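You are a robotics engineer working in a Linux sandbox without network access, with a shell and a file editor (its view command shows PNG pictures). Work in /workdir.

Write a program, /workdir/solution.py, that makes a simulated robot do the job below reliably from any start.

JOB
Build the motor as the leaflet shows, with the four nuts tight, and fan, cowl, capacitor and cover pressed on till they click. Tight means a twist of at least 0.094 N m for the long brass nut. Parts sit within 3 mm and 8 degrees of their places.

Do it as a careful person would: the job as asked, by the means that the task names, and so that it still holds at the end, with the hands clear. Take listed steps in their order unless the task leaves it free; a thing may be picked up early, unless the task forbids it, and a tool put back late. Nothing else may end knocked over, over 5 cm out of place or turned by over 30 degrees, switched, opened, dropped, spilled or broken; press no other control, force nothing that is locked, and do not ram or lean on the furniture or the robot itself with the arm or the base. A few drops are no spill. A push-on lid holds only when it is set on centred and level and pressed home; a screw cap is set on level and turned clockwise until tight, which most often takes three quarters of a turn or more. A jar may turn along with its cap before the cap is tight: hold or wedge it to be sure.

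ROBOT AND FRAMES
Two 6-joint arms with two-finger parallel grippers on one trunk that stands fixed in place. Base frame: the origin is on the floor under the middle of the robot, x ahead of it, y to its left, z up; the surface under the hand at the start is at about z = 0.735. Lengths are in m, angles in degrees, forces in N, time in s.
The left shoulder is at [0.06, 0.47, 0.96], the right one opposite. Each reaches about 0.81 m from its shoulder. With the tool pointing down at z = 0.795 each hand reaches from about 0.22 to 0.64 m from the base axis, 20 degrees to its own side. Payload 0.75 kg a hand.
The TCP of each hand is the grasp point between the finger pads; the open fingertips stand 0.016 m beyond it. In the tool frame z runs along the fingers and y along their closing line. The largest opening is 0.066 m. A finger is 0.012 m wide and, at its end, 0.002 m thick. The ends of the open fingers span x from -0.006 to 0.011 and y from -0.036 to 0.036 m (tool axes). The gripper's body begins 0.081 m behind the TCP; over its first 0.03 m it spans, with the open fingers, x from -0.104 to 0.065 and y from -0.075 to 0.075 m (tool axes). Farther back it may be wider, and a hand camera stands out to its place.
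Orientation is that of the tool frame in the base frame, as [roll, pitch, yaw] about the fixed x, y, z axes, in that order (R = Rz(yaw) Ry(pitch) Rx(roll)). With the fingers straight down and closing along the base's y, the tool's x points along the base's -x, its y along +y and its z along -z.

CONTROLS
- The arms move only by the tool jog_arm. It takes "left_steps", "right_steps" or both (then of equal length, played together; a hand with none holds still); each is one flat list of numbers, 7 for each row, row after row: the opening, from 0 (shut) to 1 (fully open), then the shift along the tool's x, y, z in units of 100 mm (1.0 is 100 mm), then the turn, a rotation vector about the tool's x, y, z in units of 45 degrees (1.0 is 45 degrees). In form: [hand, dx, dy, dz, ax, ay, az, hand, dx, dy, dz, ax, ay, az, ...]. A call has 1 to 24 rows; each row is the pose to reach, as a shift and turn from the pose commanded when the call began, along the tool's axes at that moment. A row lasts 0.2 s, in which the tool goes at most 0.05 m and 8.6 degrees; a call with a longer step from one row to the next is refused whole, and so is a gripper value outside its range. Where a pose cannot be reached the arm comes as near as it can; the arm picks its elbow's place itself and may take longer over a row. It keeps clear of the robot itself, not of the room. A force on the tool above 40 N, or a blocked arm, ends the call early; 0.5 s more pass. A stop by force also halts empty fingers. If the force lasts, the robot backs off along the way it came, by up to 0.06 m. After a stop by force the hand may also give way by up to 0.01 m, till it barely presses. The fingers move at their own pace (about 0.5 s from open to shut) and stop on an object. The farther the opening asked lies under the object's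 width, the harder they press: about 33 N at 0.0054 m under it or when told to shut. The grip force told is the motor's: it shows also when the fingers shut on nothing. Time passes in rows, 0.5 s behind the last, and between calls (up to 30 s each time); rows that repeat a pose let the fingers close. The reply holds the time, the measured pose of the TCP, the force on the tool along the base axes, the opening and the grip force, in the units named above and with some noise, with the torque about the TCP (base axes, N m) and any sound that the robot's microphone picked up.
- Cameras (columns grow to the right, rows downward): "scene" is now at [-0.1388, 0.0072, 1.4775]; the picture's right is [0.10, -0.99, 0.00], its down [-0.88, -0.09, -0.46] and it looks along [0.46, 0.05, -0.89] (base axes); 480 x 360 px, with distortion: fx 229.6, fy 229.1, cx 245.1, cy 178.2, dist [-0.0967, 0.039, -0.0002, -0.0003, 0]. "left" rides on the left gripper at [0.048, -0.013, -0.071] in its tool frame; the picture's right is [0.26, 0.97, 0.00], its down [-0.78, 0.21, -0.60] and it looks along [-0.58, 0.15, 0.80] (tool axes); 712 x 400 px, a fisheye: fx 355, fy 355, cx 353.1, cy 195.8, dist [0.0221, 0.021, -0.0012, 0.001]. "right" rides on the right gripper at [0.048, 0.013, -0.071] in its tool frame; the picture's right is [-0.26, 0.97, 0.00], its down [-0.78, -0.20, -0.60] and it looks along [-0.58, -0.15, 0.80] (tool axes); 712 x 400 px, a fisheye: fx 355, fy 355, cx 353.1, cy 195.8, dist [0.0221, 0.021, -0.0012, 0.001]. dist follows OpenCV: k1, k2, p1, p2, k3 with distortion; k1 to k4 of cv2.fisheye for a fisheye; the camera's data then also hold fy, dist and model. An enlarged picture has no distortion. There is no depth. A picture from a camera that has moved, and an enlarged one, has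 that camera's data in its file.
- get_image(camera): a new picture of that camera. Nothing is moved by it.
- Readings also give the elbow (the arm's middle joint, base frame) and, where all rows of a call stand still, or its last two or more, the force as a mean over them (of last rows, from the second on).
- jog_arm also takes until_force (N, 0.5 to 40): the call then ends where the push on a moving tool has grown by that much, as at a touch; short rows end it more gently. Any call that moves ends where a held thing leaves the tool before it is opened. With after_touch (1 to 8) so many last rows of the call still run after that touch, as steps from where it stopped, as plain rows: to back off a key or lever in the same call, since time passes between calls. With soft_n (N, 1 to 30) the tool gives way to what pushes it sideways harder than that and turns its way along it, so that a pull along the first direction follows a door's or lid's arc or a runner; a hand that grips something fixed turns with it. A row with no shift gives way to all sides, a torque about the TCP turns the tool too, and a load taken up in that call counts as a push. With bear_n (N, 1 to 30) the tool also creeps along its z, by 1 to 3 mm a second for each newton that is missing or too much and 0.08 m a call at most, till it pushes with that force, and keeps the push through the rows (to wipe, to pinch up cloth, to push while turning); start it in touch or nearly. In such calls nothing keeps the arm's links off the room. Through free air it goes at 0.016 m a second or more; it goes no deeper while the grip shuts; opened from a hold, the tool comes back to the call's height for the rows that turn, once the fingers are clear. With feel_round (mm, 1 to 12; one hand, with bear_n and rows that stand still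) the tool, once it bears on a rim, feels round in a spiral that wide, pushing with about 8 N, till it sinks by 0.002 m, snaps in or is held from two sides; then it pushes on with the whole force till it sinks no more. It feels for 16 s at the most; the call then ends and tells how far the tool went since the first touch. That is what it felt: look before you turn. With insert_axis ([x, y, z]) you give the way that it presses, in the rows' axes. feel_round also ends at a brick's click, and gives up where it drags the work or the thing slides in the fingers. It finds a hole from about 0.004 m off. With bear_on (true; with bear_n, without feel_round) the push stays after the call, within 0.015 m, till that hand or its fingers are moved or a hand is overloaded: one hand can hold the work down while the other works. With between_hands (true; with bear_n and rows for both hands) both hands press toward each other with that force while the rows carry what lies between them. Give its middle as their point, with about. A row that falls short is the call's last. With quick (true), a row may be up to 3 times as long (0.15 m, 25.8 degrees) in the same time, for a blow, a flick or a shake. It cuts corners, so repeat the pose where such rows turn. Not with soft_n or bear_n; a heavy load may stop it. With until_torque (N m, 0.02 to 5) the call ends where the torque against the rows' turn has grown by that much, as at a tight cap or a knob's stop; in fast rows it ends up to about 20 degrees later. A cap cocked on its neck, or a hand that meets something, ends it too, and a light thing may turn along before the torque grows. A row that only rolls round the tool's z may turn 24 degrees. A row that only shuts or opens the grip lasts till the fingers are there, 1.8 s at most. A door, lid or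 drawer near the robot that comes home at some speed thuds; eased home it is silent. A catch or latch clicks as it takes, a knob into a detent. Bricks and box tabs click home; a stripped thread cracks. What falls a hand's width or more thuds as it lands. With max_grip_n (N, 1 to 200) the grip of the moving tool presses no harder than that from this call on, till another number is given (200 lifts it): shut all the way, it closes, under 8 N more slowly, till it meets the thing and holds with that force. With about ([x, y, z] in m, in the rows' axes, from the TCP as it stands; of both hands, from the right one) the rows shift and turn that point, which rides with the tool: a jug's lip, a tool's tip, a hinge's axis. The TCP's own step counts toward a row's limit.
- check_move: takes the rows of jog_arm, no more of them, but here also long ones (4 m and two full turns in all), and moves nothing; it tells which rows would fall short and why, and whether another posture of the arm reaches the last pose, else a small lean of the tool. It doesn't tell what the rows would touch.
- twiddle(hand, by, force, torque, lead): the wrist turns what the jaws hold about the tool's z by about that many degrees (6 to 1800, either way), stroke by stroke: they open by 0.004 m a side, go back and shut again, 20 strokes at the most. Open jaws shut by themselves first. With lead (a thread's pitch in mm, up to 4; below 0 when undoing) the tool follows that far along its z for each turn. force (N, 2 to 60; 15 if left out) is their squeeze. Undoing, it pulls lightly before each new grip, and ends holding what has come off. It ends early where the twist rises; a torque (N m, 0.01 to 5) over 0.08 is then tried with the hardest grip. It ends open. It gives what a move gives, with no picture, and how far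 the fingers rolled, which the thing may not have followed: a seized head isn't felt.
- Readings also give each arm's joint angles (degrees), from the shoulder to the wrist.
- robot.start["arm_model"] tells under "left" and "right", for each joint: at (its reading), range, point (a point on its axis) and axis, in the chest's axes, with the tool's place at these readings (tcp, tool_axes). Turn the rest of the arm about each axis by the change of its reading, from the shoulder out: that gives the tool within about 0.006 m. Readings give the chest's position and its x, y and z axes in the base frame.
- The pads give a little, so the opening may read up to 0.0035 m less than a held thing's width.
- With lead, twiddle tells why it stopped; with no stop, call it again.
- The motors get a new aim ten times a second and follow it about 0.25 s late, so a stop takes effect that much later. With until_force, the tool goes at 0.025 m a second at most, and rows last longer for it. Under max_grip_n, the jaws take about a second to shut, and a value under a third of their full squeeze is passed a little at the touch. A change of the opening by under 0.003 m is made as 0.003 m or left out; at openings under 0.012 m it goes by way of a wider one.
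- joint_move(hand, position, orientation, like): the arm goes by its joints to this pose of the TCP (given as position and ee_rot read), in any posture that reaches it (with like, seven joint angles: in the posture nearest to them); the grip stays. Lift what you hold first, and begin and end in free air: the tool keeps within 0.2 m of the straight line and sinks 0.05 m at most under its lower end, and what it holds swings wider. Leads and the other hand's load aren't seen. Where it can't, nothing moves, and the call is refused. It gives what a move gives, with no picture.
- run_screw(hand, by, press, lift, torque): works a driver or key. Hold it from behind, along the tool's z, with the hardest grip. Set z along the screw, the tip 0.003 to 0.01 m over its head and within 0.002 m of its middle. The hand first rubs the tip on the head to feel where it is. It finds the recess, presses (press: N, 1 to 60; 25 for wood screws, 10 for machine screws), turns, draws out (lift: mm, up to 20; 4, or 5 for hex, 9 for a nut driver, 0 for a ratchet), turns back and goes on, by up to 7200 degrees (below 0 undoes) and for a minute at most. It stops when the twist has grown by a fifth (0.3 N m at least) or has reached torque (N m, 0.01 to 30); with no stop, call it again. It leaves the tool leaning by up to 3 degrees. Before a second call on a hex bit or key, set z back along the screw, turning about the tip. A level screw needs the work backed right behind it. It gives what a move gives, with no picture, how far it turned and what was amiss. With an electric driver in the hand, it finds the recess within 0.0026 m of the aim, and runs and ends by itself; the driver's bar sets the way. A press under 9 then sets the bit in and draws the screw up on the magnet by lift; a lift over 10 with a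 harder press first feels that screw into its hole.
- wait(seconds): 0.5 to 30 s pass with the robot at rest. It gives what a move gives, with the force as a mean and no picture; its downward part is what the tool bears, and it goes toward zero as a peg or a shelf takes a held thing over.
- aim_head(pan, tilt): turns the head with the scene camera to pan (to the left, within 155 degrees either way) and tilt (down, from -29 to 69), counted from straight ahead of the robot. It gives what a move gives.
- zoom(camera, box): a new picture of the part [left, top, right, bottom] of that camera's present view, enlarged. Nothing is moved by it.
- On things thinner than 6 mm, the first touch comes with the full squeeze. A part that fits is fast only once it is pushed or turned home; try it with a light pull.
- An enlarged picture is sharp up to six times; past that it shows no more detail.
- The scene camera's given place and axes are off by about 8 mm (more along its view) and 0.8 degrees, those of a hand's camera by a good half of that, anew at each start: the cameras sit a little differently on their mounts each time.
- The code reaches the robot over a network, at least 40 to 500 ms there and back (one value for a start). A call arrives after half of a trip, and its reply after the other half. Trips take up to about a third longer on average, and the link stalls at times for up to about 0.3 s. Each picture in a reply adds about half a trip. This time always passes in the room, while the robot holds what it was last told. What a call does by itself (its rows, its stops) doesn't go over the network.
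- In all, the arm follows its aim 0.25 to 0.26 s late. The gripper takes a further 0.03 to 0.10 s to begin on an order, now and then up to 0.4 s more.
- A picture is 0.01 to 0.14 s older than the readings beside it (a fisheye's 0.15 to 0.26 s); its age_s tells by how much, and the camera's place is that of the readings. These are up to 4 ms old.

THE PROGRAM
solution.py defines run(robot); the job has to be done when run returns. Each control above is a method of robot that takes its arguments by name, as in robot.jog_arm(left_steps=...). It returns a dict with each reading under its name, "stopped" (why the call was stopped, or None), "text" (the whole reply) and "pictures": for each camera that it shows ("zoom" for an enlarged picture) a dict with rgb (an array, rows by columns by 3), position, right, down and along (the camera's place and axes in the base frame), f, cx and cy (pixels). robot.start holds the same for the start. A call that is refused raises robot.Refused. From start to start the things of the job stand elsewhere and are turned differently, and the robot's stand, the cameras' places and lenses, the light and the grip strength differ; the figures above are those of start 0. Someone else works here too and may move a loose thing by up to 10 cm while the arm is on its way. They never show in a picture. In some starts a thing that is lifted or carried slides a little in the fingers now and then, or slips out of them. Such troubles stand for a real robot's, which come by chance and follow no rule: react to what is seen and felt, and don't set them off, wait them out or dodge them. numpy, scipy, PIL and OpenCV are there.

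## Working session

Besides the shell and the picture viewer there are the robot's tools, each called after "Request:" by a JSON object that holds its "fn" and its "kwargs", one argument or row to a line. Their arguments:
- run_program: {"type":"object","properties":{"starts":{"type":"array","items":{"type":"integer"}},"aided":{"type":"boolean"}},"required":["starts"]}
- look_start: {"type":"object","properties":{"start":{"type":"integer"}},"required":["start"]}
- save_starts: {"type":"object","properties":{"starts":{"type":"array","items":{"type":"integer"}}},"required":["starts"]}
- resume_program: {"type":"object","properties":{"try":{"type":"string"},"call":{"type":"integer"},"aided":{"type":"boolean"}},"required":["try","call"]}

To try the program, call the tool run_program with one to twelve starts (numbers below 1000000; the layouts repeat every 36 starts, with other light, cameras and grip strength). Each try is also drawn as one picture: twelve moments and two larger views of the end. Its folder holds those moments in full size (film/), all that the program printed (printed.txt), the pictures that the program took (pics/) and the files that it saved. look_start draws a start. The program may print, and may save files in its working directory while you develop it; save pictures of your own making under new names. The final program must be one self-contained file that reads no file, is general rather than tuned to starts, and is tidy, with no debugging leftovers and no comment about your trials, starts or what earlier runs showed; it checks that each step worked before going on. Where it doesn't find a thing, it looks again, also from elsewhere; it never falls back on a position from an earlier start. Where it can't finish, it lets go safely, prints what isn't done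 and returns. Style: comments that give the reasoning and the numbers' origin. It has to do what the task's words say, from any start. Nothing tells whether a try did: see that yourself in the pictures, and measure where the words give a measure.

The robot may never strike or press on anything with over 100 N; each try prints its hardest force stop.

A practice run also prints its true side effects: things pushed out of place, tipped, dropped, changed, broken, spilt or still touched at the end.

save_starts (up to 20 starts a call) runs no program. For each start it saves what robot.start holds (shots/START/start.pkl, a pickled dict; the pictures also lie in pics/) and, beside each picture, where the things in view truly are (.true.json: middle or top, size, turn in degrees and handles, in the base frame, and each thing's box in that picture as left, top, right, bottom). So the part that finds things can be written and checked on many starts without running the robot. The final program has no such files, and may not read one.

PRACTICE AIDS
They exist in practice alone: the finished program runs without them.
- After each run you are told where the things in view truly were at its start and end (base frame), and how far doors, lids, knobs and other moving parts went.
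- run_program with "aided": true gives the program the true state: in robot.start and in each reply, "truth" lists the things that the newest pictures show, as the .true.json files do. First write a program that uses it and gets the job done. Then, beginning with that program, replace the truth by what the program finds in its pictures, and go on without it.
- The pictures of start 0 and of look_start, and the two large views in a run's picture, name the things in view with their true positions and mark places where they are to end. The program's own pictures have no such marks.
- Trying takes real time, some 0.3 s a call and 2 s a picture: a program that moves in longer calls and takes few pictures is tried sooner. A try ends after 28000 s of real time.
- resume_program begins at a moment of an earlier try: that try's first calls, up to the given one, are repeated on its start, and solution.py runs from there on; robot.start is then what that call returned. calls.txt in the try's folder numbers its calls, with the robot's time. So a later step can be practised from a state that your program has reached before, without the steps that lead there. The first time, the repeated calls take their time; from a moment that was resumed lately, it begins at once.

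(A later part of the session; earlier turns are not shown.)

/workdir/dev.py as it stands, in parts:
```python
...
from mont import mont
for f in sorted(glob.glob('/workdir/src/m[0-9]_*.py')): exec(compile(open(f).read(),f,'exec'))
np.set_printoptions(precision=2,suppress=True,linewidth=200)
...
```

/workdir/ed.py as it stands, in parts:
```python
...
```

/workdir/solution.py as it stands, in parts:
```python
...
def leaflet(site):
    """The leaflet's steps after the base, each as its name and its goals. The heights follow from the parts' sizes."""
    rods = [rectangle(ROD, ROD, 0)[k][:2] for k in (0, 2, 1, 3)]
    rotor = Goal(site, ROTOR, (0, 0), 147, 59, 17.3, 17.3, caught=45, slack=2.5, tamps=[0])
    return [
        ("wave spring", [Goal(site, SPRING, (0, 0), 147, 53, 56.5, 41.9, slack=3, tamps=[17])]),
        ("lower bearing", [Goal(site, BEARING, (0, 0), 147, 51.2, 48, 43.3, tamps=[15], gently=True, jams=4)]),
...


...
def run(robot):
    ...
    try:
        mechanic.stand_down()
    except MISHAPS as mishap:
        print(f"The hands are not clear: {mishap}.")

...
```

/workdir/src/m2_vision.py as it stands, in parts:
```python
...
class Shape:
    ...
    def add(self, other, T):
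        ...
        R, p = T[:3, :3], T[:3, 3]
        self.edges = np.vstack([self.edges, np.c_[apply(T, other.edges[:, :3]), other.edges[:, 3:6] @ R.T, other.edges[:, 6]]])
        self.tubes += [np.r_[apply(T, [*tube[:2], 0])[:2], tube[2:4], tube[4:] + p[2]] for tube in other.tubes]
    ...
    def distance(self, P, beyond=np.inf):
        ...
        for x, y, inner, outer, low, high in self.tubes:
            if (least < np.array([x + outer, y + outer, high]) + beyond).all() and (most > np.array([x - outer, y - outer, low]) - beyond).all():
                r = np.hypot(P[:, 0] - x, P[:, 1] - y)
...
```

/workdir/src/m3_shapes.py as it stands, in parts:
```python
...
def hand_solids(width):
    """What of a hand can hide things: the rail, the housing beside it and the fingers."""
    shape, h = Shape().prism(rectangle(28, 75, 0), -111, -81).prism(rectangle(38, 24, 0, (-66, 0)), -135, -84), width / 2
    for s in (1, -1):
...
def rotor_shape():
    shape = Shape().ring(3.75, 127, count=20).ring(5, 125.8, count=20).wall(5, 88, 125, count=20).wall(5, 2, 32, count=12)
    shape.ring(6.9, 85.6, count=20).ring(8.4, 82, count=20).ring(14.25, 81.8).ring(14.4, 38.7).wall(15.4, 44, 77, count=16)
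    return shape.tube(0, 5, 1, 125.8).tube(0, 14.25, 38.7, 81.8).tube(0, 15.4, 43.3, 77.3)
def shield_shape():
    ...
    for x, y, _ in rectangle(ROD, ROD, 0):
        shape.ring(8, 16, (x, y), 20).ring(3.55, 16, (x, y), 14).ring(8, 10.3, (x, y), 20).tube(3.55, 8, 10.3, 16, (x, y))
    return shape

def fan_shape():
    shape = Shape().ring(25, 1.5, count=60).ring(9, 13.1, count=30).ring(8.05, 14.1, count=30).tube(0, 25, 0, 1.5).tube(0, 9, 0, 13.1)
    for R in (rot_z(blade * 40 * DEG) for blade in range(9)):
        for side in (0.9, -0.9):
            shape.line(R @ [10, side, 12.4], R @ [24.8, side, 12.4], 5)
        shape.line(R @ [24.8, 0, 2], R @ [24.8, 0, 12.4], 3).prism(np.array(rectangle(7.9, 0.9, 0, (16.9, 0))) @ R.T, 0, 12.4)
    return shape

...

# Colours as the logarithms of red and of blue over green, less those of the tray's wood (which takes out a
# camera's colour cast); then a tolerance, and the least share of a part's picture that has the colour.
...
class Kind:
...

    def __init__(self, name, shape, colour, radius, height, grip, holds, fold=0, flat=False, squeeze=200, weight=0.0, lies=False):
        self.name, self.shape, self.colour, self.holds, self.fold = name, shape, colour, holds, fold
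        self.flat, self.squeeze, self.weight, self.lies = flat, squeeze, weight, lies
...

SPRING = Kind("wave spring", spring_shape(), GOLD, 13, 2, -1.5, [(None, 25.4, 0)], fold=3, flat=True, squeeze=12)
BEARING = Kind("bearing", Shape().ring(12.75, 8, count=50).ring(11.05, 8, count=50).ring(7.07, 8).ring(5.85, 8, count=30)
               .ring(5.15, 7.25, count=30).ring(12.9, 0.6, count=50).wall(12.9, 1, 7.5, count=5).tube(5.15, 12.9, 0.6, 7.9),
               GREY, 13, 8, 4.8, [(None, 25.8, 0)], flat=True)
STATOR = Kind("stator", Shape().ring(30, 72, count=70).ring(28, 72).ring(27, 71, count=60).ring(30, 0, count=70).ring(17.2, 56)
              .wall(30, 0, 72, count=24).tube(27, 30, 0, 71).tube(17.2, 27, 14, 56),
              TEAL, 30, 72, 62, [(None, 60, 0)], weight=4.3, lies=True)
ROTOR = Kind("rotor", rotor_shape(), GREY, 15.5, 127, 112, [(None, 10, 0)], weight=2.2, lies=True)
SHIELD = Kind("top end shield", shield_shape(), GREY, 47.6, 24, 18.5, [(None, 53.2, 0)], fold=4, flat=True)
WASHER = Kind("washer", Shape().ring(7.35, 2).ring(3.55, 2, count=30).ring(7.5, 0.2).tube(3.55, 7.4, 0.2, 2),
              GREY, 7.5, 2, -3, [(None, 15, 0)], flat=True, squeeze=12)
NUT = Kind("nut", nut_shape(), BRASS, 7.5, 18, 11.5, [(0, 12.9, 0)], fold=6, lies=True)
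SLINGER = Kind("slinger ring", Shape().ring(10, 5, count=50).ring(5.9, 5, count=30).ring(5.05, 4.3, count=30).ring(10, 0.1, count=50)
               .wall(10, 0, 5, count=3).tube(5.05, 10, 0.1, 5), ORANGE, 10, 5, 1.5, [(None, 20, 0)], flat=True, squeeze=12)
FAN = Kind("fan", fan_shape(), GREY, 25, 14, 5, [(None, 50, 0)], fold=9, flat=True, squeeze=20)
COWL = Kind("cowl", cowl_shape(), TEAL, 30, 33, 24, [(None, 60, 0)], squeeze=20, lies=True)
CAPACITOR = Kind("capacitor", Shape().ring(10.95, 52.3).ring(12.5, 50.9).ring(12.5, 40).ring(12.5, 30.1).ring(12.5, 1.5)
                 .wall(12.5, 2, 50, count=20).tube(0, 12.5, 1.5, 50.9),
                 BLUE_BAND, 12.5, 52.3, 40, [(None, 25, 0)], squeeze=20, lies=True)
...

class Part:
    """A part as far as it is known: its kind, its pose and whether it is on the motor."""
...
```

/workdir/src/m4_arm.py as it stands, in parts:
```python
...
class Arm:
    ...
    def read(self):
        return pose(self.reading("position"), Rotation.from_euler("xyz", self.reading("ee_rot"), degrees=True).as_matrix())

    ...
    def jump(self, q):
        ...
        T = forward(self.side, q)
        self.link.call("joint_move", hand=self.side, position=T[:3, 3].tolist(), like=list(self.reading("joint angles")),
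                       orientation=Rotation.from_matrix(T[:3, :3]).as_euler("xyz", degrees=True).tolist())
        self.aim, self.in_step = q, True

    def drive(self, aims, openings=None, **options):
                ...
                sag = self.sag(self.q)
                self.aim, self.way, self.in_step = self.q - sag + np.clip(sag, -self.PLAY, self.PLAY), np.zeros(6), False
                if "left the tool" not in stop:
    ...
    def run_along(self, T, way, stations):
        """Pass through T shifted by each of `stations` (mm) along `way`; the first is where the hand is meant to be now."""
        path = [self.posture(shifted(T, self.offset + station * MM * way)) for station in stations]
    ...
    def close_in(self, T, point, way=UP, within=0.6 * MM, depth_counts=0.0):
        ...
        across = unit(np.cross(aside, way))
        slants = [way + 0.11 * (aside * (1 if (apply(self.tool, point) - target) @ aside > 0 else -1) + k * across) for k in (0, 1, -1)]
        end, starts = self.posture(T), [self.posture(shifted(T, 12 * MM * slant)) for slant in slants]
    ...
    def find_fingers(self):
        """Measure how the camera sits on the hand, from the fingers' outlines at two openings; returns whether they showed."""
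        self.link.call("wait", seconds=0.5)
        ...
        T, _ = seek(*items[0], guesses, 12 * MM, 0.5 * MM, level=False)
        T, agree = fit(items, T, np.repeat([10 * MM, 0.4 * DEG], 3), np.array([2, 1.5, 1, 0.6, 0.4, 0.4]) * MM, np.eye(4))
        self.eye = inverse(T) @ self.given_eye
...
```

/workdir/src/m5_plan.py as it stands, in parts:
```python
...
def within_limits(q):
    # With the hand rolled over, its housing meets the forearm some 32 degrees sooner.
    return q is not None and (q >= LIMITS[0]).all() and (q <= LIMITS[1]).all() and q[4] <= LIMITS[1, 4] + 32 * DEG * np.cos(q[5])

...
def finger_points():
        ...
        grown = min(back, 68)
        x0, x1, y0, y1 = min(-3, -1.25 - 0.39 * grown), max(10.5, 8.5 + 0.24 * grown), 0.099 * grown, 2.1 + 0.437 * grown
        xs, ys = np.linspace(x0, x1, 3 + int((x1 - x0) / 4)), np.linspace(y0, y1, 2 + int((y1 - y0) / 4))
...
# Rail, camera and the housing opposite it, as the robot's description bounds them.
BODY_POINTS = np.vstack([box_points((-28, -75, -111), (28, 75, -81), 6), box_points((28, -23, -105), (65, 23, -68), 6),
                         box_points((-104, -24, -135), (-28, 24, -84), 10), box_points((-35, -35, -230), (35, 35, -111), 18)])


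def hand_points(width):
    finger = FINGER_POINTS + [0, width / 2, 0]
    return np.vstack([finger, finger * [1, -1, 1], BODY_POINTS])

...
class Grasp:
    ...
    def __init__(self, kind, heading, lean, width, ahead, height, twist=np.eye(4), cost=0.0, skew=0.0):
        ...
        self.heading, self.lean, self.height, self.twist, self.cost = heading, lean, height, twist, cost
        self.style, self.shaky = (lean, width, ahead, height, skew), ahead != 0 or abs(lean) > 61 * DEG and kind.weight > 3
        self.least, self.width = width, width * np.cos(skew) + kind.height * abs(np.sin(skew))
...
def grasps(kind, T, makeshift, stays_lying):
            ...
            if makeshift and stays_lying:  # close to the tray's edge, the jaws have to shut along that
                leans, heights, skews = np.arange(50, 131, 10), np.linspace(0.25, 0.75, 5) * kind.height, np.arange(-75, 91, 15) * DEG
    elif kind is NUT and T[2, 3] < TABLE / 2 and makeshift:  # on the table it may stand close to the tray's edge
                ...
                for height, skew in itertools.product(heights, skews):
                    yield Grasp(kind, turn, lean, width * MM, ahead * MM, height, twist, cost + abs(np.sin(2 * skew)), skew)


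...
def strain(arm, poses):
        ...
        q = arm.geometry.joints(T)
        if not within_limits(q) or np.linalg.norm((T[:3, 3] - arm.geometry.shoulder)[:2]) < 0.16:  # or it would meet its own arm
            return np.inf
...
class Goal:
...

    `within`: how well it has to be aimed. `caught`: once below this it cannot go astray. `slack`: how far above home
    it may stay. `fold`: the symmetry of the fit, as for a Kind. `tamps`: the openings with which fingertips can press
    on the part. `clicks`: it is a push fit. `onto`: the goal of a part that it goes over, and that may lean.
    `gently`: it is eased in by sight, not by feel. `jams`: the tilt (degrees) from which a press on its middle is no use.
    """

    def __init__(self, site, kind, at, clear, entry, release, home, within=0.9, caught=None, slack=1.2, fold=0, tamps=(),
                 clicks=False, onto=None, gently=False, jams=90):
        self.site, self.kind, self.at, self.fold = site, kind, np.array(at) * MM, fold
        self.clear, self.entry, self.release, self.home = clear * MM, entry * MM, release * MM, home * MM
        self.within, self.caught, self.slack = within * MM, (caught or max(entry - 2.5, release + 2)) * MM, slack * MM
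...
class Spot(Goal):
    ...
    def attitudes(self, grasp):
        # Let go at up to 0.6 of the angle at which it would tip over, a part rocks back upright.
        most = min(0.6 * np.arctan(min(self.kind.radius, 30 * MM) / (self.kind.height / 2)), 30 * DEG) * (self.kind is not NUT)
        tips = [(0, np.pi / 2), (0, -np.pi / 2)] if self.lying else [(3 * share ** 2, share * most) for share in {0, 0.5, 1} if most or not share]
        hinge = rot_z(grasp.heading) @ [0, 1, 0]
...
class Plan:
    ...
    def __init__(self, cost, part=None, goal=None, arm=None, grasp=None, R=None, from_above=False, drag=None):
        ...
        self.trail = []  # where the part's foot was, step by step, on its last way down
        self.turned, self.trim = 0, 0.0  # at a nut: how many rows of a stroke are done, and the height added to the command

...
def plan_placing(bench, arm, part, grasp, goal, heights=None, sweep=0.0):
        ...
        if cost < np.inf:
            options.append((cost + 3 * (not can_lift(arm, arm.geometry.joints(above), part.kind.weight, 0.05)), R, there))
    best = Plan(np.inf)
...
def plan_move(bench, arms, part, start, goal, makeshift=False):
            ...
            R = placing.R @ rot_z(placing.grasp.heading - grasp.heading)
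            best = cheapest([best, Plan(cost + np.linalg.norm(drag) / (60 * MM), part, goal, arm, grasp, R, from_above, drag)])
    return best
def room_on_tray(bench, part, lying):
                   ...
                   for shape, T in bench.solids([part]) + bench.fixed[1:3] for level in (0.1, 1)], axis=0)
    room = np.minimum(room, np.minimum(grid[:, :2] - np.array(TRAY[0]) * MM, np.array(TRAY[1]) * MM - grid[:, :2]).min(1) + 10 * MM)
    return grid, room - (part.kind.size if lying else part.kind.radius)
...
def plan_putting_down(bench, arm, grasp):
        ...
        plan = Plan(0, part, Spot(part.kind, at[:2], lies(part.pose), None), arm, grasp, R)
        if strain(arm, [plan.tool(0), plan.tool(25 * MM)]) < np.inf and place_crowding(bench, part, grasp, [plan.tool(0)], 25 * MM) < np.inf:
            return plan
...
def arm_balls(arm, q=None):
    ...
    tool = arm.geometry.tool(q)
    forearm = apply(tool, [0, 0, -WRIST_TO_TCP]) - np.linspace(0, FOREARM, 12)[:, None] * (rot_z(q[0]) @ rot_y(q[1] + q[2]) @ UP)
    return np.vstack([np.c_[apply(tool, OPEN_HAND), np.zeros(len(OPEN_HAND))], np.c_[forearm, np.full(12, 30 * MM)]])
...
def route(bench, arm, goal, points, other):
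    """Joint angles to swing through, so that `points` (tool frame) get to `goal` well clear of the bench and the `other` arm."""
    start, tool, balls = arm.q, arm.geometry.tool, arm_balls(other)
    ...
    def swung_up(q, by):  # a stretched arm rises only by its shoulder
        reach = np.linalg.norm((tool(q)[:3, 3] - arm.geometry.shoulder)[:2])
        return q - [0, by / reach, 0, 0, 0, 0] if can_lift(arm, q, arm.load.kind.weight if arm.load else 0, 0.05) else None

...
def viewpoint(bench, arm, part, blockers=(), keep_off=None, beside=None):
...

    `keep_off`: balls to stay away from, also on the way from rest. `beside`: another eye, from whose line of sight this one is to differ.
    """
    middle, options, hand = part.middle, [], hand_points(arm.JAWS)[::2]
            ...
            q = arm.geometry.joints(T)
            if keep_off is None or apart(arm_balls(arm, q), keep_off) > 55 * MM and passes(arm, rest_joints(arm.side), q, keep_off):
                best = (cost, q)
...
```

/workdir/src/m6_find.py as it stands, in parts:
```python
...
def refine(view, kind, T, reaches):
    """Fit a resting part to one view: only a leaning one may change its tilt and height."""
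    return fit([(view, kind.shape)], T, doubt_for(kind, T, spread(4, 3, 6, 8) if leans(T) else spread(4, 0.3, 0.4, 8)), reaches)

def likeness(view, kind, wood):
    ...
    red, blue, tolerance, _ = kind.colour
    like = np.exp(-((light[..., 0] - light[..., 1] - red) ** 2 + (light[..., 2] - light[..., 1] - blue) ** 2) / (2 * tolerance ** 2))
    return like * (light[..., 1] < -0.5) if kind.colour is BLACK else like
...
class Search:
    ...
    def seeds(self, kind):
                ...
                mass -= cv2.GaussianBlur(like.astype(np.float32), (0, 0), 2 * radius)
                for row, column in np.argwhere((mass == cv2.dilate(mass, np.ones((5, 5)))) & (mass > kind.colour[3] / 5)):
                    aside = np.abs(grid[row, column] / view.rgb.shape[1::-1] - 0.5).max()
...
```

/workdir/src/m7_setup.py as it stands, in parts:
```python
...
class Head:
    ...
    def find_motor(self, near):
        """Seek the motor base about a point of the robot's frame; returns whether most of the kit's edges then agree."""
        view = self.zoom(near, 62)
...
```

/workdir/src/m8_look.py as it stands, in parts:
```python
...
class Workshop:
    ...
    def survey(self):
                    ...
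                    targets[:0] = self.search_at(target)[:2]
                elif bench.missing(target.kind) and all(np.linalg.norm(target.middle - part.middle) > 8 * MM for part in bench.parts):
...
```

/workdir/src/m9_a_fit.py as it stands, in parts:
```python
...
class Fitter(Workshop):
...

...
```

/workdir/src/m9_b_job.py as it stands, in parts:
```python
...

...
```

```bash
cd /workdir && cp -r src src_v10 && cat > tmp/e.py <<'EOF'
from ed import *
def line(f,start,new):
    """replace the one line that begins with `start` (after indentation)"""
    L=open(f).read().split('\n'); k=[i for i,l in enumerate(L) if l.strip().startswith(start)]; assert len(k)==1,(f,start,k)
    ind=L[k[0]][:len(L[k[0]])-len(L[k[0]].lstrip())]; L[k[0]]='\n'.join(ind+l if l else '' for l in new.split('\n')); open(f,'w').write('\n'.join(L))
line(M2,'self.edges = np.vstack([self.edges, np.c_[apply(T, other','''edges = np.c_[apply(T, other.edges[:, :3]), other.edges[:, 3:6] @ R.T, other.edges[:, 6]]
self.edges = np.vstack([self.edges, edges])''')
line(M2,'if (least < np.array([x + outer','''if ((least < np.array([x + outer, y + outer, high]) + beyond).all()
        and (most > np.array([x - outer, y - outer, low]) - beyond).all()):''')
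line(M3,'shape, h = Shape().prism(rectangle(28, 75, 0)','''shape = Shape().prism(rectangle(28, 75, 0), -111, -81).prism(rectangle(38, 24, 0, (-66, 0)), -135, -84)
h = width / 2''')
line(M3,'shape = Shape().ring(3.75, 127','''shape = Shape().ring(3.75, 127, count=20).ring(5, 125.8, count=20)
shape.wall(5, 88, 125, count=20).wall(5, 2, 32, count=12).ring(6.9, 85.6, count=20).ring(8.4, 82, count=20)''')
line(M3,'shape.ring(6.9, 85.6, count=20)','shape.ring(14.25, 81.8).ring(14.4, 38.7).wall(15.4, 44, 77, count=16)')
line(M3,'shape.ring(8, 16, (x, y), 20)','''shape.ring(8, 16, (x, y), 20).ring(3.55, 16, (x, y), 14).ring(8, 10.3, (x, y), 20)
shape.tube(3.55, 8, 10.3, 16, (x, y))''')
line(M3,'shape.line(R @ [24.8, 0, 2]','''shape.line(R @ [24.8, 0, 2], R @ [24.8, 0, 12.4], 3)
shape.prism(np.array(rectangle(7.9, 0.9, 0, (16.9, 0))) @ R.T, 0, 12.4)''')
line(M3,'shape = Shape().ring(25, 1.5, count=60)','''shape = Shape().ring(25, 1.5, count=60).ring(9, 13.1, count=30).ring(8.05, 14.1, count=30)
shape.tube(0, 25, 0, 1.5).tube(0, 9, 0, 13.1)''')
line(M3,'def __init__(self, name, shape, colour','''def __init__(self, name, shape, colour, radius, height, grip, holds,
             fold=0, flat=False, squeeze=200, weight=0.0, lies=False):''')
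between(M3,'SPRING = Kind(','class Part:','''SPRING = Kind("wave spring", spring_shape(), GOLD, 13, 2, -1.5, [(None, 25.4, 0)], fold=3, flat=True, squeeze=12)
BEARING = Kind("bearing", bearing_shape(), GREY, 13, 8, 4.8, [(None, 25.8, 0)], flat=True)
STATOR = Kind("stator", stator_shape(), TEAL, 30, 72, 62, [(None, 60, 0)], weight=4.3, lies=True)
ROTOR = Kind("rotor", rotor_shape(), GREY, 15.5, 127, 112, [(None, 10, 0)], weight=2.2, lies=True)
SHIELD = Kind("top end shield", shield_shape(), GREY, 47.6, 24, 18.5, [(None, 53.2, 0)], fold=4, flat=True)
WASHER = Kind("washer", washer_shape(), GREY, 7.5, 2, -3, [(None, 15, 0)], flat=True, squeeze=12)
NUT = Kind("nut", nut_shape(), BRASS, 7.5, 18, 11.5, [(0, 12.9, 0)], fold=6, lies=True)
SLINGER = Kind("slinger ring", slinger_shape(), ORANGE, 10, 5, 1.5, [(None, 20, 0)], flat=True, squeeze=12)
FAN = Kind("fan", fan_shape(), GREY, 25, 14, 5, [(None, 50, 0)], fold=9, flat=True, squeeze=20)
COWL = Kind("cowl", cowl_shape(), TEAL, 30, 33, 24, [(None, 60, 0)], squeeze=20, lies=True)
CAPACITOR = Kind("capacitor", capacitor_shape(), BLUE_BAND, 12.5, 52.3, 40, [(None, 25, 0)], squeeze=20, lies=True)
COVER = Kind("cover", cover_shape(), BLACK, 31, 16.4, 9.5, [(0, 37.8, 0), (90, 49.8, 0)], fold=2, flat=True, squeeze=20)
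# How many there are of each, the big ones first.
KIT = {STATOR: 1, COWL: 1, COVER: 1, SHIELD: 1, FAN: 1, ROTOR: 1, CAPACITOR: 1,
       NUT: 4, BEARING: 2, SLINGER: 1, SPRING: 1, WASHER: 4}


''')
sub(M3,'''# Colours as the logarithms''','''def bearing_shape():
    shape = Shape().ring(12.75, 8, count=50).ring(11.05, 8, count=50).ring(7.07, 8).ring(5.85, 8, count=30)
    shape.ring(5.15, 7.25, count=30).ring(12.9, 0.6, count=50).wall(12.9, 1, 7.5, count=5)
    return shape.tube(5.15, 12.9, 0.6, 7.9)


def stator_shape():
    shape = Shape().ring(30, 72, count=70).ring(28, 72).ring(27, 71, count=60).ring(30, 0, count=70).ring(17.2, 56)
    return shape.wall(30, 0, 72, count=24).tube(27, 30, 0, 71).tube(17.2, 27, 14, 56)


def washer_shape():
    return Shape().ring(7.35, 2).ring(3.55, 2, count=30).ring(7.5, 0.2).tube(3.55, 7.4, 0.2, 2)


def slinger_shape():
    shape = Shape().ring(10, 5, count=50).ring(5.9, 5, count=30).ring(5.05, 4.3, count=30).ring(10, 0.1, count=50)
    return shape.wall(10, 0, 5, count=3).tube(5.05, 10, 0.1, 5)


def capacitor_shape():
    shape = Shape().ring(10.95, 52.3).ring(12.5, 50.9).ring(12.5, 40).ring(12.5, 30.1).ring(12.5, 1.5)
    return shape.wall(12.5, 2, 50, count=20).tube(0, 12.5, 1.5, 50.9)


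def cover_shape():
    shape = Shape().rounded_block(24.9, 18.9, 6.4, 16.4, 1.2, count=14).loop(rectangle(21.3, 15.3, 0.3), 8)
    return shape.prism(rectangle(21.3, 15.3, 0), 0.3, 6.4)


# Colours as the logarithms''')
line(M4,'return pose(self.reading("position"), Rotation','''"""The tool's pose as the robot reads it, in the robot's frame."""
R = Rotation.from_euler("xyz", self.reading("ee_rot"), degrees=True).as_matrix()
return pose(self.reading("position"), R)''')
between(M4,'        self.link.call("joint_move"','        self.aim, self.in_step = q, True','''        angles = Rotation.from_matrix(T[:3, :3]).as_euler("xyz", degrees=True)
        self.link.call("joint_move", hand=self.side, position=T[:3, 3].tolist(), orientation=angles.tolist(),
                       like=list(self.reading("joint angles")))
''')
line(M4,'self.aim, self.way, self.in_step = self.q - sag','''self.aim = self.q - sag + np.clip(sag, -self.PLAY, self.PLAY)
self.way, self.in_step = np.zeros(6), False''')
line(M4,'slants = [way + 0.11','''hither = 1 if (apply(self.tool, point) - target) @ aside > 0 else -1
slants = [way + 0.11 * (aside * hither + k * across) for k in (0, 1, -1)]''')
line(M4,'T, agree = fit(items, T, np.repeat([10 * MM','''reaches = np.array([2, 1.5, 1, 0.6, 0.4, 0.4]) * MM
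T, agree = fit(items, T, np.repeat([10 * MM, 0.4 * DEG], 3), reaches, np.eye(4))''')
line(M4,'"""Pass through T shifted','"""Pass through T shifted by each of `stations` (mm) along `way`; the hand is meant to be at the first."""')
line(M4,'"""Measure how the camera sits on the hand, from','"""Measure how the camera sits on the hand, by the fingers at two openings; returns whether they showed."""')
line(M5,'return q is not None and (q >= LIMITS[0])','''return (q is not None and (q >= LIMITS[0]).all() and (q <= LIMITS[1]).all()
        and q[4] <= LIMITS[1, 4] + 32 * DEG * np.cos(q[5]))''')
line(M5,'x0, x1, y0, y1 = min(-3','''x0, x1 = min(-3, -1.25 - 0.39 * grown), max(10.5, 8.5 + 0.24 * grown)
y0, y1 = 0.099 * grown, 2.1 + 0.437 * grown''')
between(M5,'BODY_POINTS = np.vstack','\n\ndef hand_points','''BODY_POINTS = np.vstack([box_points((-28, -75, -111), (28, 75, -81), 6),
                         box_points((28, -23, -105), (65, 23, -68), 6),
                         box_points((-104, -24, -135), (-28, 24, -84), 10),
                         box_points((-35, -35, -230), (35, 35, -111), 18)])
''')
line(M5,'self.style, self.shaky =','''self.style = (lean, width, ahead, height, skew)
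self.shaky = ahead != 0 or abs(lean) > 61 * DEG and kind.weight > 3''')
line(M5,'leans, heights, skews = np.arange(50','''leans, skews = np.arange(50, 131, 10), np.arange(-75, 91, 15) * DEG
heights = np.linspace(0.25, 0.75, 5) * kind.height''')
line(M5,'yield Grasp(kind, turn, lean','''yield Grasp(kind, turn, lean, width * MM, ahead * MM, height, twist,
            cost + abs(np.sin(2 * skew)), skew)''')
line(M5,'if not within_limits(q) or np.linalg.norm','''# Within 0.16 m of the waist's axis, the hand would meet its own arm.
if not within_limits(q) or np.linalg.norm((T[:3, 3] - arm.geometry.shoulder)[:2]) < 0.16:''')
between(M5,'    `within`: how well it has to be aimed.','        self.site, self.kind, self.at, self.fold','''    `within`: how well it has to be aimed. `caught`: once below this it cannot go astray. `slack`: how far above home
    it may stay. `fold`: the symmetry of the fit, as for a Kind. `tamps`: the openings with which fingertips can press
    on the part. `clicks`: it is a push fit. `onto`: the goal of a part that it goes over, and that may lean.
    `gently`: it is eased in by sight, not by feel. `jams`: the tilt (degrees) from which a press on its middle is of
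    no use.
    """

    def __init__(self, site, kind, at, clear, entry, release, home, within=0.9, caught=None, slack=1.2, fold=0,
                 tamps=(), clicks=False, onto=None, gently=False, jams=90):
''')
line(M5,'most = min(0.6 * np.arctan','''topples = np.arctan(min(self.kind.radius, 30 * MM) / (self.kind.height / 2))
most = min(0.6 * topples, 30 * DEG) * (self.kind is not NUT)''')
line(M5,'tips = [(0, np.pi / 2)','''tips = ([(0, np.pi / 2), (0, -np.pi / 2)] if self.lying
        else [(3 * share ** 2, share * most) for share in {0, 0.5, 1} if most or not share])''')
line(M5,'self.turned, self.trim = 0','''# At a nut: how many rows of a stroke are done, and the height added to the command.
self.turned, self.trim = 0, 0.0''')
line(M5,'options.append((cost + 3 * (not can_lift','''too_heavy = not can_lift(arm, arm.geometry.joints(above), part.kind.weight, 0.05)
options.append((cost + 3 * too_heavy, R, there))''')
line(M5,'best = cheapest([best, Plan(cost + np.linalg.norm(drag)','''cost += np.linalg.norm(drag) / (60 * MM)
best = cheapest([best, Plan(cost, part, goal, arm, grasp, R, from_above, drag)])''')
line(M5,'room = np.minimum(room, np.minimum(grid','''inside = np.minimum(grid[:, :2] - np.array(TRAY[0]) * MM, np.array(TRAY[1]) * MM - grid[:, :2]).min(1)
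room = np.minimum(room, inside + 10 * MM)''')
line(M5,'if strain(arm, [plan.tool(0), plan.tool(25 * MM)])','''if (strain(arm, [plan.tool(0), plan.tool(25 * MM)]) < np.inf
        and place_crowding(bench, part, grasp, [plan.tool(0)], 25 * MM) < np.inf):''')
line(M5,'forearm = apply(tool, [0, 0, -WRIST_TO_TCP])','''along = rot_z(q[0]) @ rot_y(q[1] + q[2]) @ UP
forearm = apply(tool, [0, 0, -WRIST_TO_TCP]) - np.linspace(0, FOREARM, 12)[:, None] * along''')
line(M5,'"""Joint angles to swing through','"""Joint angles to swing through, so that `points` (tool frame) get to `goal` clear of bench and `other` arm."""')
line(M5,'return q - [0, by / reach','''weight = arm.load.kind.weight if arm.load else 0
return q - [0, by / reach, 0, 0, 0, 0] if can_lift(arm, q, weight, 0.05) else None''')
line(M5,'`keep_off`: balls to stay','''`keep_off`: balls to stay away from, also on the way from rest. `beside`: another eye, from whose line of sight
this one is to differ.''')
line(M5,'if keep_off is None or apart(','''if keep_off is None or (apart(arm_balls(arm, q), keep_off) > 55 * MM
                        and passes(arm, rest_joints(arm.side), q, keep_off)):''')
line(M6,'return fit([(view, kind.shape)], T, doubt_for','''doubt = spread(4, 3, 6, 8) if leans(T) else spread(4, 0.3, 0.4, 8)
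return fit([(view, kind.shape)], T, doubt_for(kind, T, doubt), reaches)''')
line(M6,'like = np.exp(-((light','''off = (light[..., 0] - light[..., 1] - red) ** 2 + (light[..., 2] - light[..., 1] - blue) ** 2
like = np.exp(-off / (2 * tolerance ** 2))''')
line(M6,'for row, column in np.argwhere((mass','''peaks = (mass == cv2.dilate(mass, np.ones((5, 5)))) & (mass > kind.colour[3] / 5)
for row, column in np.argwhere(peaks):''')
line(M7,'"""Seek the motor base about','"""Seek the motor base about a point of the robot\'s frame; returns whether the kit\'s edges then agree."""')
line(M8,'elif bench.missing(target.kind) and all(','''elif (bench.missing(target.kind)
      and all(np.linalg.norm(target.middle - part.middle) > 8 * MM for part in bench.parts)):''')
line(M8,'"""Bring the free hand\'s camera','"""Bring the free hand\'s camera to see a part from another side, clear of the arm at these tool poses."""')
line(MA,'if np.linalg.norm(apply(arm.tool, grasp.pad) - apply(T, grasp.pad) - 40','''off = np.linalg.norm(apply(arm.tool, grasp.pad) - apply(T, grasp.pad) - 40 * MM * way)
if off > 15 * MM or arm.tool[:3, 1] @ T[:3, 1] < 0.98:  # the hand has looked from elsewhere''')
line(MA,'T, agree = self.measure(part, views, doubt, [T] + [seek','''slid = [seek(view, kind.shape, swung, 10 * MM, 0.6 * MM, level=False)[0] for view in views]
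T, agree = self.measure(part, views, doubt, [T] + slid)''')
line(MA,'"""Where to take the load','"""Where to take the load, as it truly sits in the fingers: on as planned if possible, else to a free spot."""')
line(MA,'if course is not None and now - floor','''veers = course is not None and np.linalg.norm((plan.trail[-1] - course)[:2]) > 1.4 * MM
if veers and now - floor > 0.6 * MM:''')
line(MA,'"""Take the hand to a little above','"""Take the hand to a little above where it has its part at the height z, and the other hand to watch."""')
line(MA,'if np.linalg.norm((part.pose - goal.pose(0))[:2, 3]) > 1.5','''if (np.linalg.norm((part.pose - goal.pose(0))[:2, 3]) > 1.5 * MM
        or part.kind is BEARING and tilt_of(part.pose) > 5 * DEG):''')
between(MA,'            guesses = [goal.site @ pose((goal.release','            T, agree = self.measure(part, views, spread(2, 3, 6, 10)','''            guesses = [goal.site @ pose((goal.release + z * MM) * UP, tipped(tilt * DEG, toward * DEG) @ rot_z(spin))
                       for z in (-1, 2) for tilt in range(10, 43, 8) for toward in range(0, 360, 30)
                       for spin in turns(kind, 4 * MM)]
''')
line(MA,'astray = self.height(plan) < goal.home','''aside = np.linalg.norm((apply(arm.tool, pad) - apply(T, pad))[:2])
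astray = self.height(plan) < goal.home - 3 * MM or aside > 5 * MM''')
line(MA,'done.part.pose = done.pose(z, done.plan.R','''R = done.plan.R if done.fold else rot_z(yaw_of(inverse(done.site) @ done.part.pose))
done.part.pose = done.pose(z, R)''')
line(MA,'"""Has the part of this kind','"""Has the part of this kind that was just fitted left its place? Then one more has to lie on the bench."""')
line(MB,'"""Take a new grip on the nut','"""Grip the nut anew at the height z and turn it on while the hand goes by `shift`; returns whether it resisted.')
line(MB,'tight = self.stroke(plan, z, -2','''shift = -2 * MM * UP if starting else pull - LEAD * UP
tight = self.stroke(plan, z, shift, 4 if near or stalled else 1)''')
between(MB,'        ("washers", [Goal(','        ("nuts",','''        ("washers", [Goal(site, WASHER, rod, 160, 131.9, 129.8, 119.5, within=0.6, caught=131.2, slack=2, tamps=[8.5],
                          gently=True) for rod in rods]),
''')
EOF
PYTHONPATH=. python3 tmp/e.py && python3 wrapl.py w 2>tmp/long.txt; echo; cat tmp/long.txt
```

```text
            numbers = numbers - np.linalg.solve(J.T @ J + np.diag(self.SPREAD ** -2),
                                                J.T @ now + numbers / self.SPREAD ** 2)
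            rows = [float(x) for opening, step in zip(jaws[1:], steps)
                    for x in (opening, *step[:3] / 0.1, *step[3:] / (45 * DEG))]
        self.fixed = [(BASE, self.base), (FIXTURES, np.eye(4)),
                      (Shape().prism(rectangle(300, 900, 0, (-107, 0)), 770, 848), stand),
                or any(shape.distance(apply(inverse(T), points), 2 * reach).min() < reach
                       for shape, T in self.solids() + self.fixed[1:2]))
            twists = [pose(R=rot_z(angle * DEG))
                      for angle in (range(-20, 21, 10) if kind is COVER else range(-25, 31, 5))]
            holds = [(None, width * np.cos(angle), -width / 2 * np.sin(angle)) for _, width, _ in holds
                     for angle in np.array([0, 5, 10]) * DEG]
                cost += makeshift * (1 + (3 * abs(yaw_of(twist)) if twist[2, 2] > 0 else 0)
                                     + (30 * -ahead / width if heading is None else 0))
        return max(crowding(bench.room(apply(X, hand), [part], floor=False), 10 * MM, 2.5 * MM) + strain(arm, [X])
                   for X in poses)
                    and clear(shift * gone / far + (3 if weight else 15) * MM * UP
                              for gone in np.arange(20 * MM, far + MM, 10 * MM))
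            needed = min(15 * MM, *(room - 1 * MM + 0.15 * np.linalg.norm(P - end, axis=1).max()
                                    for room, end in zip(ends_room, ends)))
            steps = [arm.geometry.joints(shifted(tool(q), chance.uniform([-0.06, -0.06, 0], [0.03, 0.06, 0.06])))
                     for q in (start, goal)]
    for turn, steep, far in itertools.product(np.arange(-75, 76, 15) * DEG, np.arange(20, 71, 10) * DEG,
                                              (0.15, 0.19, 0.24, 0.31)):
        poses += [set_down(kind, tipped(tilt * DEG, beyond.argmax() * np.pi / 2) @ R, at, TABLE)
                  for tilt in (14, 22, 30) for R in attitudes]
    slid = [T for T in slide(view, kind, guesses, reach, np.clip(kind.size / 15, 0.7 * MM, 2 * MM))
            if leans(T) or rests(kind, T)]
        guesses = [pose(near + [x, y, 0], rot_z(turn * DEG)) for x in (-0.07, 0.07) for y in (-0.12, 0, 0.12)
                   for turn in (-4, 0, 4)]
    T, agree = fit([(view, BASE)], T, np.repeat([30 * MM, 5 * DEG], 3),
                   np.array([6, 5, 4, 3, 2, 1.5, 1, 0.7, 0.5]) * MM)
        nested = [part for part in nested
                  if all(np.linalg.norm(part.middle - other.middle) > 8 * MM for other in believed)]
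            rocked = [pose(T[:3, 3], tipped(tilt * DEG, toward * DEG) @ T[:3, :3]) for tilt in (2.5, 4)
                      for toward in range(0, 360, 45)]
        view.blockers = hands + [(part.kind.shape, part.pose)
                                 for part in self.bench.parts if not part.fitted or part in but]
            turned = [self.bench.base @ pose(R=rot_z(turn * DEG)) @ inverse(self.bench.base)
                      for turn in range(-12, 13, 3)]
        guesses = [goal.pose(z, R @ rot_z(spin))
                   for z in np.linspace(goal.home, top, 2 + int((top - goal.home) / (2.5 * MM)))
```

```bash
cd /workdir && cat > tmp/e.py <<'EOF'
from ed import *
sub(MB,'''        mechanic.stand_down()
''','''        mechanic.persist(lambda attempt: mechanic.stand_down())
''')
sub(MB,'''    """The leaflet's steps after the base, each as its name and its goals. The heights follow from the parts' sizes."""''','''    """The leaflet's steps after the base, each as its name and its goals.

    The heights add up from the base's and the parts' sizes. The shaft's tip stands at 144 mm and the rods' at 132 mm,
    so a part is clear of them at 172 or 160 mm; before the rotor is in, 147 mm will do.
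    """''')
sub('/workdir/dev.py',"for f in sorted(glob.glob('/workdir/src/m[0-9]_*.py')): exec","import os\nfor f in ([os.environ['SRC']] if 'SRC' in os.environ else sorted(glob.glob('/workdir/src/m[0-9]_*.py'))): exec")
EOF
PYTHONPATH=. python3 tmp/e.py; cat > tidy.py <<'EOF'
"""python3 tidy.py [SRCDIR OUT]: the final program"""
import glob,sys,re
src,out=(sys.argv[1:] or ['src','solution.py'])
t='\n\n\n'.join(open(f).read().strip('\n') for f in sorted(glob.glob(f'/workdir/{src}/m[0-9]_*.py')))+'\n'
t=''.join(l for l in t.splitlines(True) if '# DEV' not in l)
assert not re.search(r'\bdescribe\b|\bd6\b|robot\.note|\bwidths\b|\bodd\b|DEV|open\(|pickle',t)
compile(t,'s','exec'); open(out,'w').write(t); print(len(t.split('\n')),'lines, longest',max(map(len,t.split('\n'))))
EOF
python3 tidy.py && python3 tidy.py src_v10 tmp/v10.py && python3 - <<'EOF'
import numpy as np
A={};B={}
exec(open('/workdir/solution.py').read(),A); exec(open('/workdir/tmp/v10.py').read(),B)
def same(a,b): return np.array_equal(a.edges,b.edges) and all(np.array_equal(x,y) for x,y in zip(a.tubes+a.hulls,b.tubes+b.hulls)) and len(a.tubes+a.hulls)==len(b.tubes+b.hulls)
for ka,kb in zip(A['KIT'],B['KIT']):
    print(ka.name,same(ka.shape,kb.shape),all(np.array_equal(getattr(ka,n),getattr(kb,n)) for n in vars(ka) if n not in('shape','holds')),ka.holds==kb.holds,A['KIT'][ka]==B['KIT'][kb])
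print([same(A[n],B[n]) for n in('BASE','FIXTURES','TRAY_SHAPE')],same(A['hand_solids'](.03),B['hand_solids'](.03)),np.array_equal(A['hand_points'](.03),B['hand_points'](.03)))
EOF
grep -n "print(" solution.py; (SRC=solution.py python3 -u mock.py 17 > tmp/mockA.txt 2>&1 &); SRC=solution.py python3 -u mock.py 3 > tmp/mockB.txt 2>&1; sleep 20; cat tmp/mockA.txt tmp/mockB.txt
```

```text
2809 lines, longest 120
2716 lines, longest 147
stator True True True True
cowl True True True True
cover True True True True
top end shield True True True True
fan True True True True
rotor True True True True
capacitor True True True True
nut True True True True
bearing True True True True
slinger ring True True True True
wave spring True True True True
washer True True True True
[True, True, True] True True
690:        print(f"{self.readings['time_s']:5.0f} s: {news}")
2782:            print(mishap)
2789:        print("Nothing is done: the robot has not found its bearings at the bench.")
2804:        print(f"Not done: {', '.join(name for name, _ in steps)} ({mishap}).")
2808:        print(f"The hands are not clear: {mishap}.")
== 0 17 [0.45 0.05] sim 2494 s, calls 969, pics 274, cpu 116, arms apart 46 at 1386
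== 0 3 [0.44 0.11] sim 2500 s, calls 960, pics 271, cpu 108, arms apart 47 at 2352
```

```bash
cd /workdir && cat replay.py; sed -n 48,70p dev.py | cut -c1-220
```

```text
"""python3 replay.py RUN [upto] : replays a run's own solution.py on its logged replies; freezes the state at each Trouble into tmp/RUN_states.pkl"""
import sys,os,pickle,glob,builtins
import dev
run=sys.argv[1]; upto=int(sys.argv[2]) if len(sys.argv)>2 else 10**9
log,notes=dev.load2(run); d=glob.glob(f'/workdir/runs/{run}')[-1]
os.makedirs(f'tmp/rp_{run}',exist_ok=True); os.chdir(f'tmp/rp_{run}')
import types; mod=types.ModuleType('sol'); sys.modules['sol']=mod; G=mod.__dict__
exec(compile(open(d+'/solution.py').read(),'sol','exec'),G)
class End(BaseException): pass
class R:
    class Refused(Exception): pass
    i=0; start=log[0][2]
    def __getattr__(s,n):
        def f(**k):
            R.i+=1
            if R.i>=min(len(log),upto): snap('end'); raise End()
            if log[R.i][0]!=n: builtins.print('diverged at',R.i,n,log[R.i][0]); snap('diverged'); raise End()
            rep=dict(log[R.i][2])
            if rep.get('pictures'): rep['pictures']={c:{**p,'rgb':p['rgb']} for c,p in rep['pictures'].items()}
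            return rep
        return f
states=[]; M=[]
def snap(why):
    if not M: return
    m=M[0]; f=sys._getframe(2); loc={}
    while f:
        if f.f_code.co_name=='route': loc={'goal':f.f_locals['goal'],'side':f.f_locals['arm'].side}
        f=f.f_back
    arms=[dict(side=a.side,stand=a.geometry.stand,numbers=a.geometry.numbers,eye=a.eye,given_eye=a.given_eye,aim=a.aim,opening=a.opening,held=a.held,load=m.bench.parts.index(a.load) if a.load else None,
               grasp=dict(a.plan.grasp.__dict__) if a.load else None) for a in m.arms]
    states.append(dict(why=why,i=R.i,arms=arms,base=m.bench.base.copy(),stand=m.bench.fixed[2][1],parts=[(p.kind.name,p.pose.copy(),p.fitted) for p in m.bench.parts],to_bench=m.head.to_bench,**loc))
    pickle.dump(states,open(f'/workdir/tmp/{run}_states.pkl','wb')); builtins.print(run,len(states)-1,R.i,why,flush=True)
T=G['Trouble']
def init(s,msg): Exception.__init__(s,msg); snap(msg)
T.__init__=init
wi=G['Workshop'].__init__
def winit(s,robot): wi(s,robot); M.append(s)
G['Workshop'].__init__=winit
G['Log'].save=lambda s: None
try: G['run'](R())
except End: pass
        raise KeyError(k)
def load2(d):
    d=glob.glob(f'/workdir/runs/{d}')[-1]; log,notes=pickle.load(open(d+'/log.pkl','rb'))
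    fs=[f for f in sorted(glob.glob(d+'/pics/*.png'),key=lambda f:int(f.split('/')[-1].split('_')[0]))]
    n=sum(len(r.get('pictures') or {}) for m,k,r in log[1:]); fs=fs[len(fs)-n:]; i=0
    for m,k,r in log[1:]:
        for c in (r.get('pictures') or {}): r['pictures'][c]=Pic(r['pictures'][c],file=fs[i]); i+=1
    return log,notes
def noted_view(log,note):
    i,tag,k=note; v=View(list(log[i][2]['pictures'].values())[0]); v.camera=k['camera']; v.tool=k.get('tool')
    if 'width' in k: v.blockers=[(hand_solids(k['width']),k['tool'])]
    return v
def state(run,name):
    import base64,zlib,io
    log,notes=load(run); k=[n for n in notes if n[1]=='checkpoint' and n[2]['name']==name][-1]
    class U(pickle.Unpickler):
        def persistent_load(s,p): return None if p[0]=='robot' else globals()[p[1]] if p[0]=='g' else np.zeros(p[1],p[2]) if p[0]=='z' else pickle.loads(p[1])
    return U(io.BytesIO(zlib.decompress(base64.b64decode(k[2]['state'])))).load(),log,notes
def restored(run,k):
    """A Mechanic in the state that replay.py froze."""
    S=pickle.load(open(f'/workdir/tmp/{run}_states.pkl','rb'))[k]; log,notes=load2(run); KK={k.name:k for k in KIT}
    class Rb:
        start=log[0][2]
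```

```bash
cd /workdir && cat > same.py <<'EOF'
"""python3 same.py RUN: does solution.py make the calls of a logged run when it gets that run's replies?"""
import sys,dev,numpy as np
log,notes=dev.load2(sys.argv[1]); G={}; exec(compile(open('solution.py').read(),'sol','exec'),G)
leaflet=G['leaflet']; G['leaflet']=lambda site:[s for s in leaflet(site) if s[0] not in ('washers','nuts','cowl','cover','capacitor')]
class End(BaseException): pass
class R:
    class Refused(Exception): pass
    i=0; start=log[0][2]; worst=0
    def __getattr__(s,n):
        def f(**k):
            R.i+=1
            if R.i>=len(log): raise End('end of log')
            m,a,rep=log[R.i]
            if m!=n or set(a)!=set(k) or any(np.shape(a[x])!=np.shape(k[x]) for x in a): raise End(f'diverged {n} {m}')
            R.worst=max([R.worst]+[np.abs(np.array(a[x],float)-k[x]).max() for x in a if not isinstance(a[x],str)])
            rep=dict(rep)
            if rep.get('pictures'): rep['pictures']={c:{**p,'rgb':p['rgb']} for c,p in rep['pictures'].items()}
            return rep
        return f
try: G['run'](R())
except End as e: print(sys.argv[1],e,R.i,'of',len(log),'t',log[min(R.i,len(log)-1)][2].get('time_s'),'worst',R.worst)
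EOF
(python3 same.py 024_start734 > tmp/a.txt 2>&1 &); python3 same.py 024_start738; sleep 25; cat tmp/a.txt
```

```text
  157 s: wave spring fitted
  226 s: lower bearing fitted
  246 s: the stator is not where it was
  388 s: stator fitted
  460 s: rotor fitted
  519 s: upper bearing fitted
  584 s: top end shield fitted
  638 s: slinger ring fitted
  689 s: the fan has shifted in the fingers
024_start738 diverged jog_arm zoom 414 of 436 t None worst 0
```

```bash
cd /workdir && sleep 5; cat tmp/a.txt; grep -n -i -E "trial|\bstart [0-9]|earlier run|last run|\btry [0-9]|debug|todo|seen to|was found|used to" solution.py | cut -c1-150; cp -r src src_v11; cp solution.py tmp/tidy_v11.py
```

```text
  227 s: wave spring fitted
  258 s: the fingers missed the bearing
  362 s: the bearing has shifted in the fingers
  480 s: lower bearing fitted
  548 s: stator fitted
  616 s: rotor fitted
  692 s: upper bearing fitted
  769 s: top end shield fitted
  837 s: slinger ring fitted
024_start734 diverged jog_arm zoom 463 of 487 t None worst 0
```

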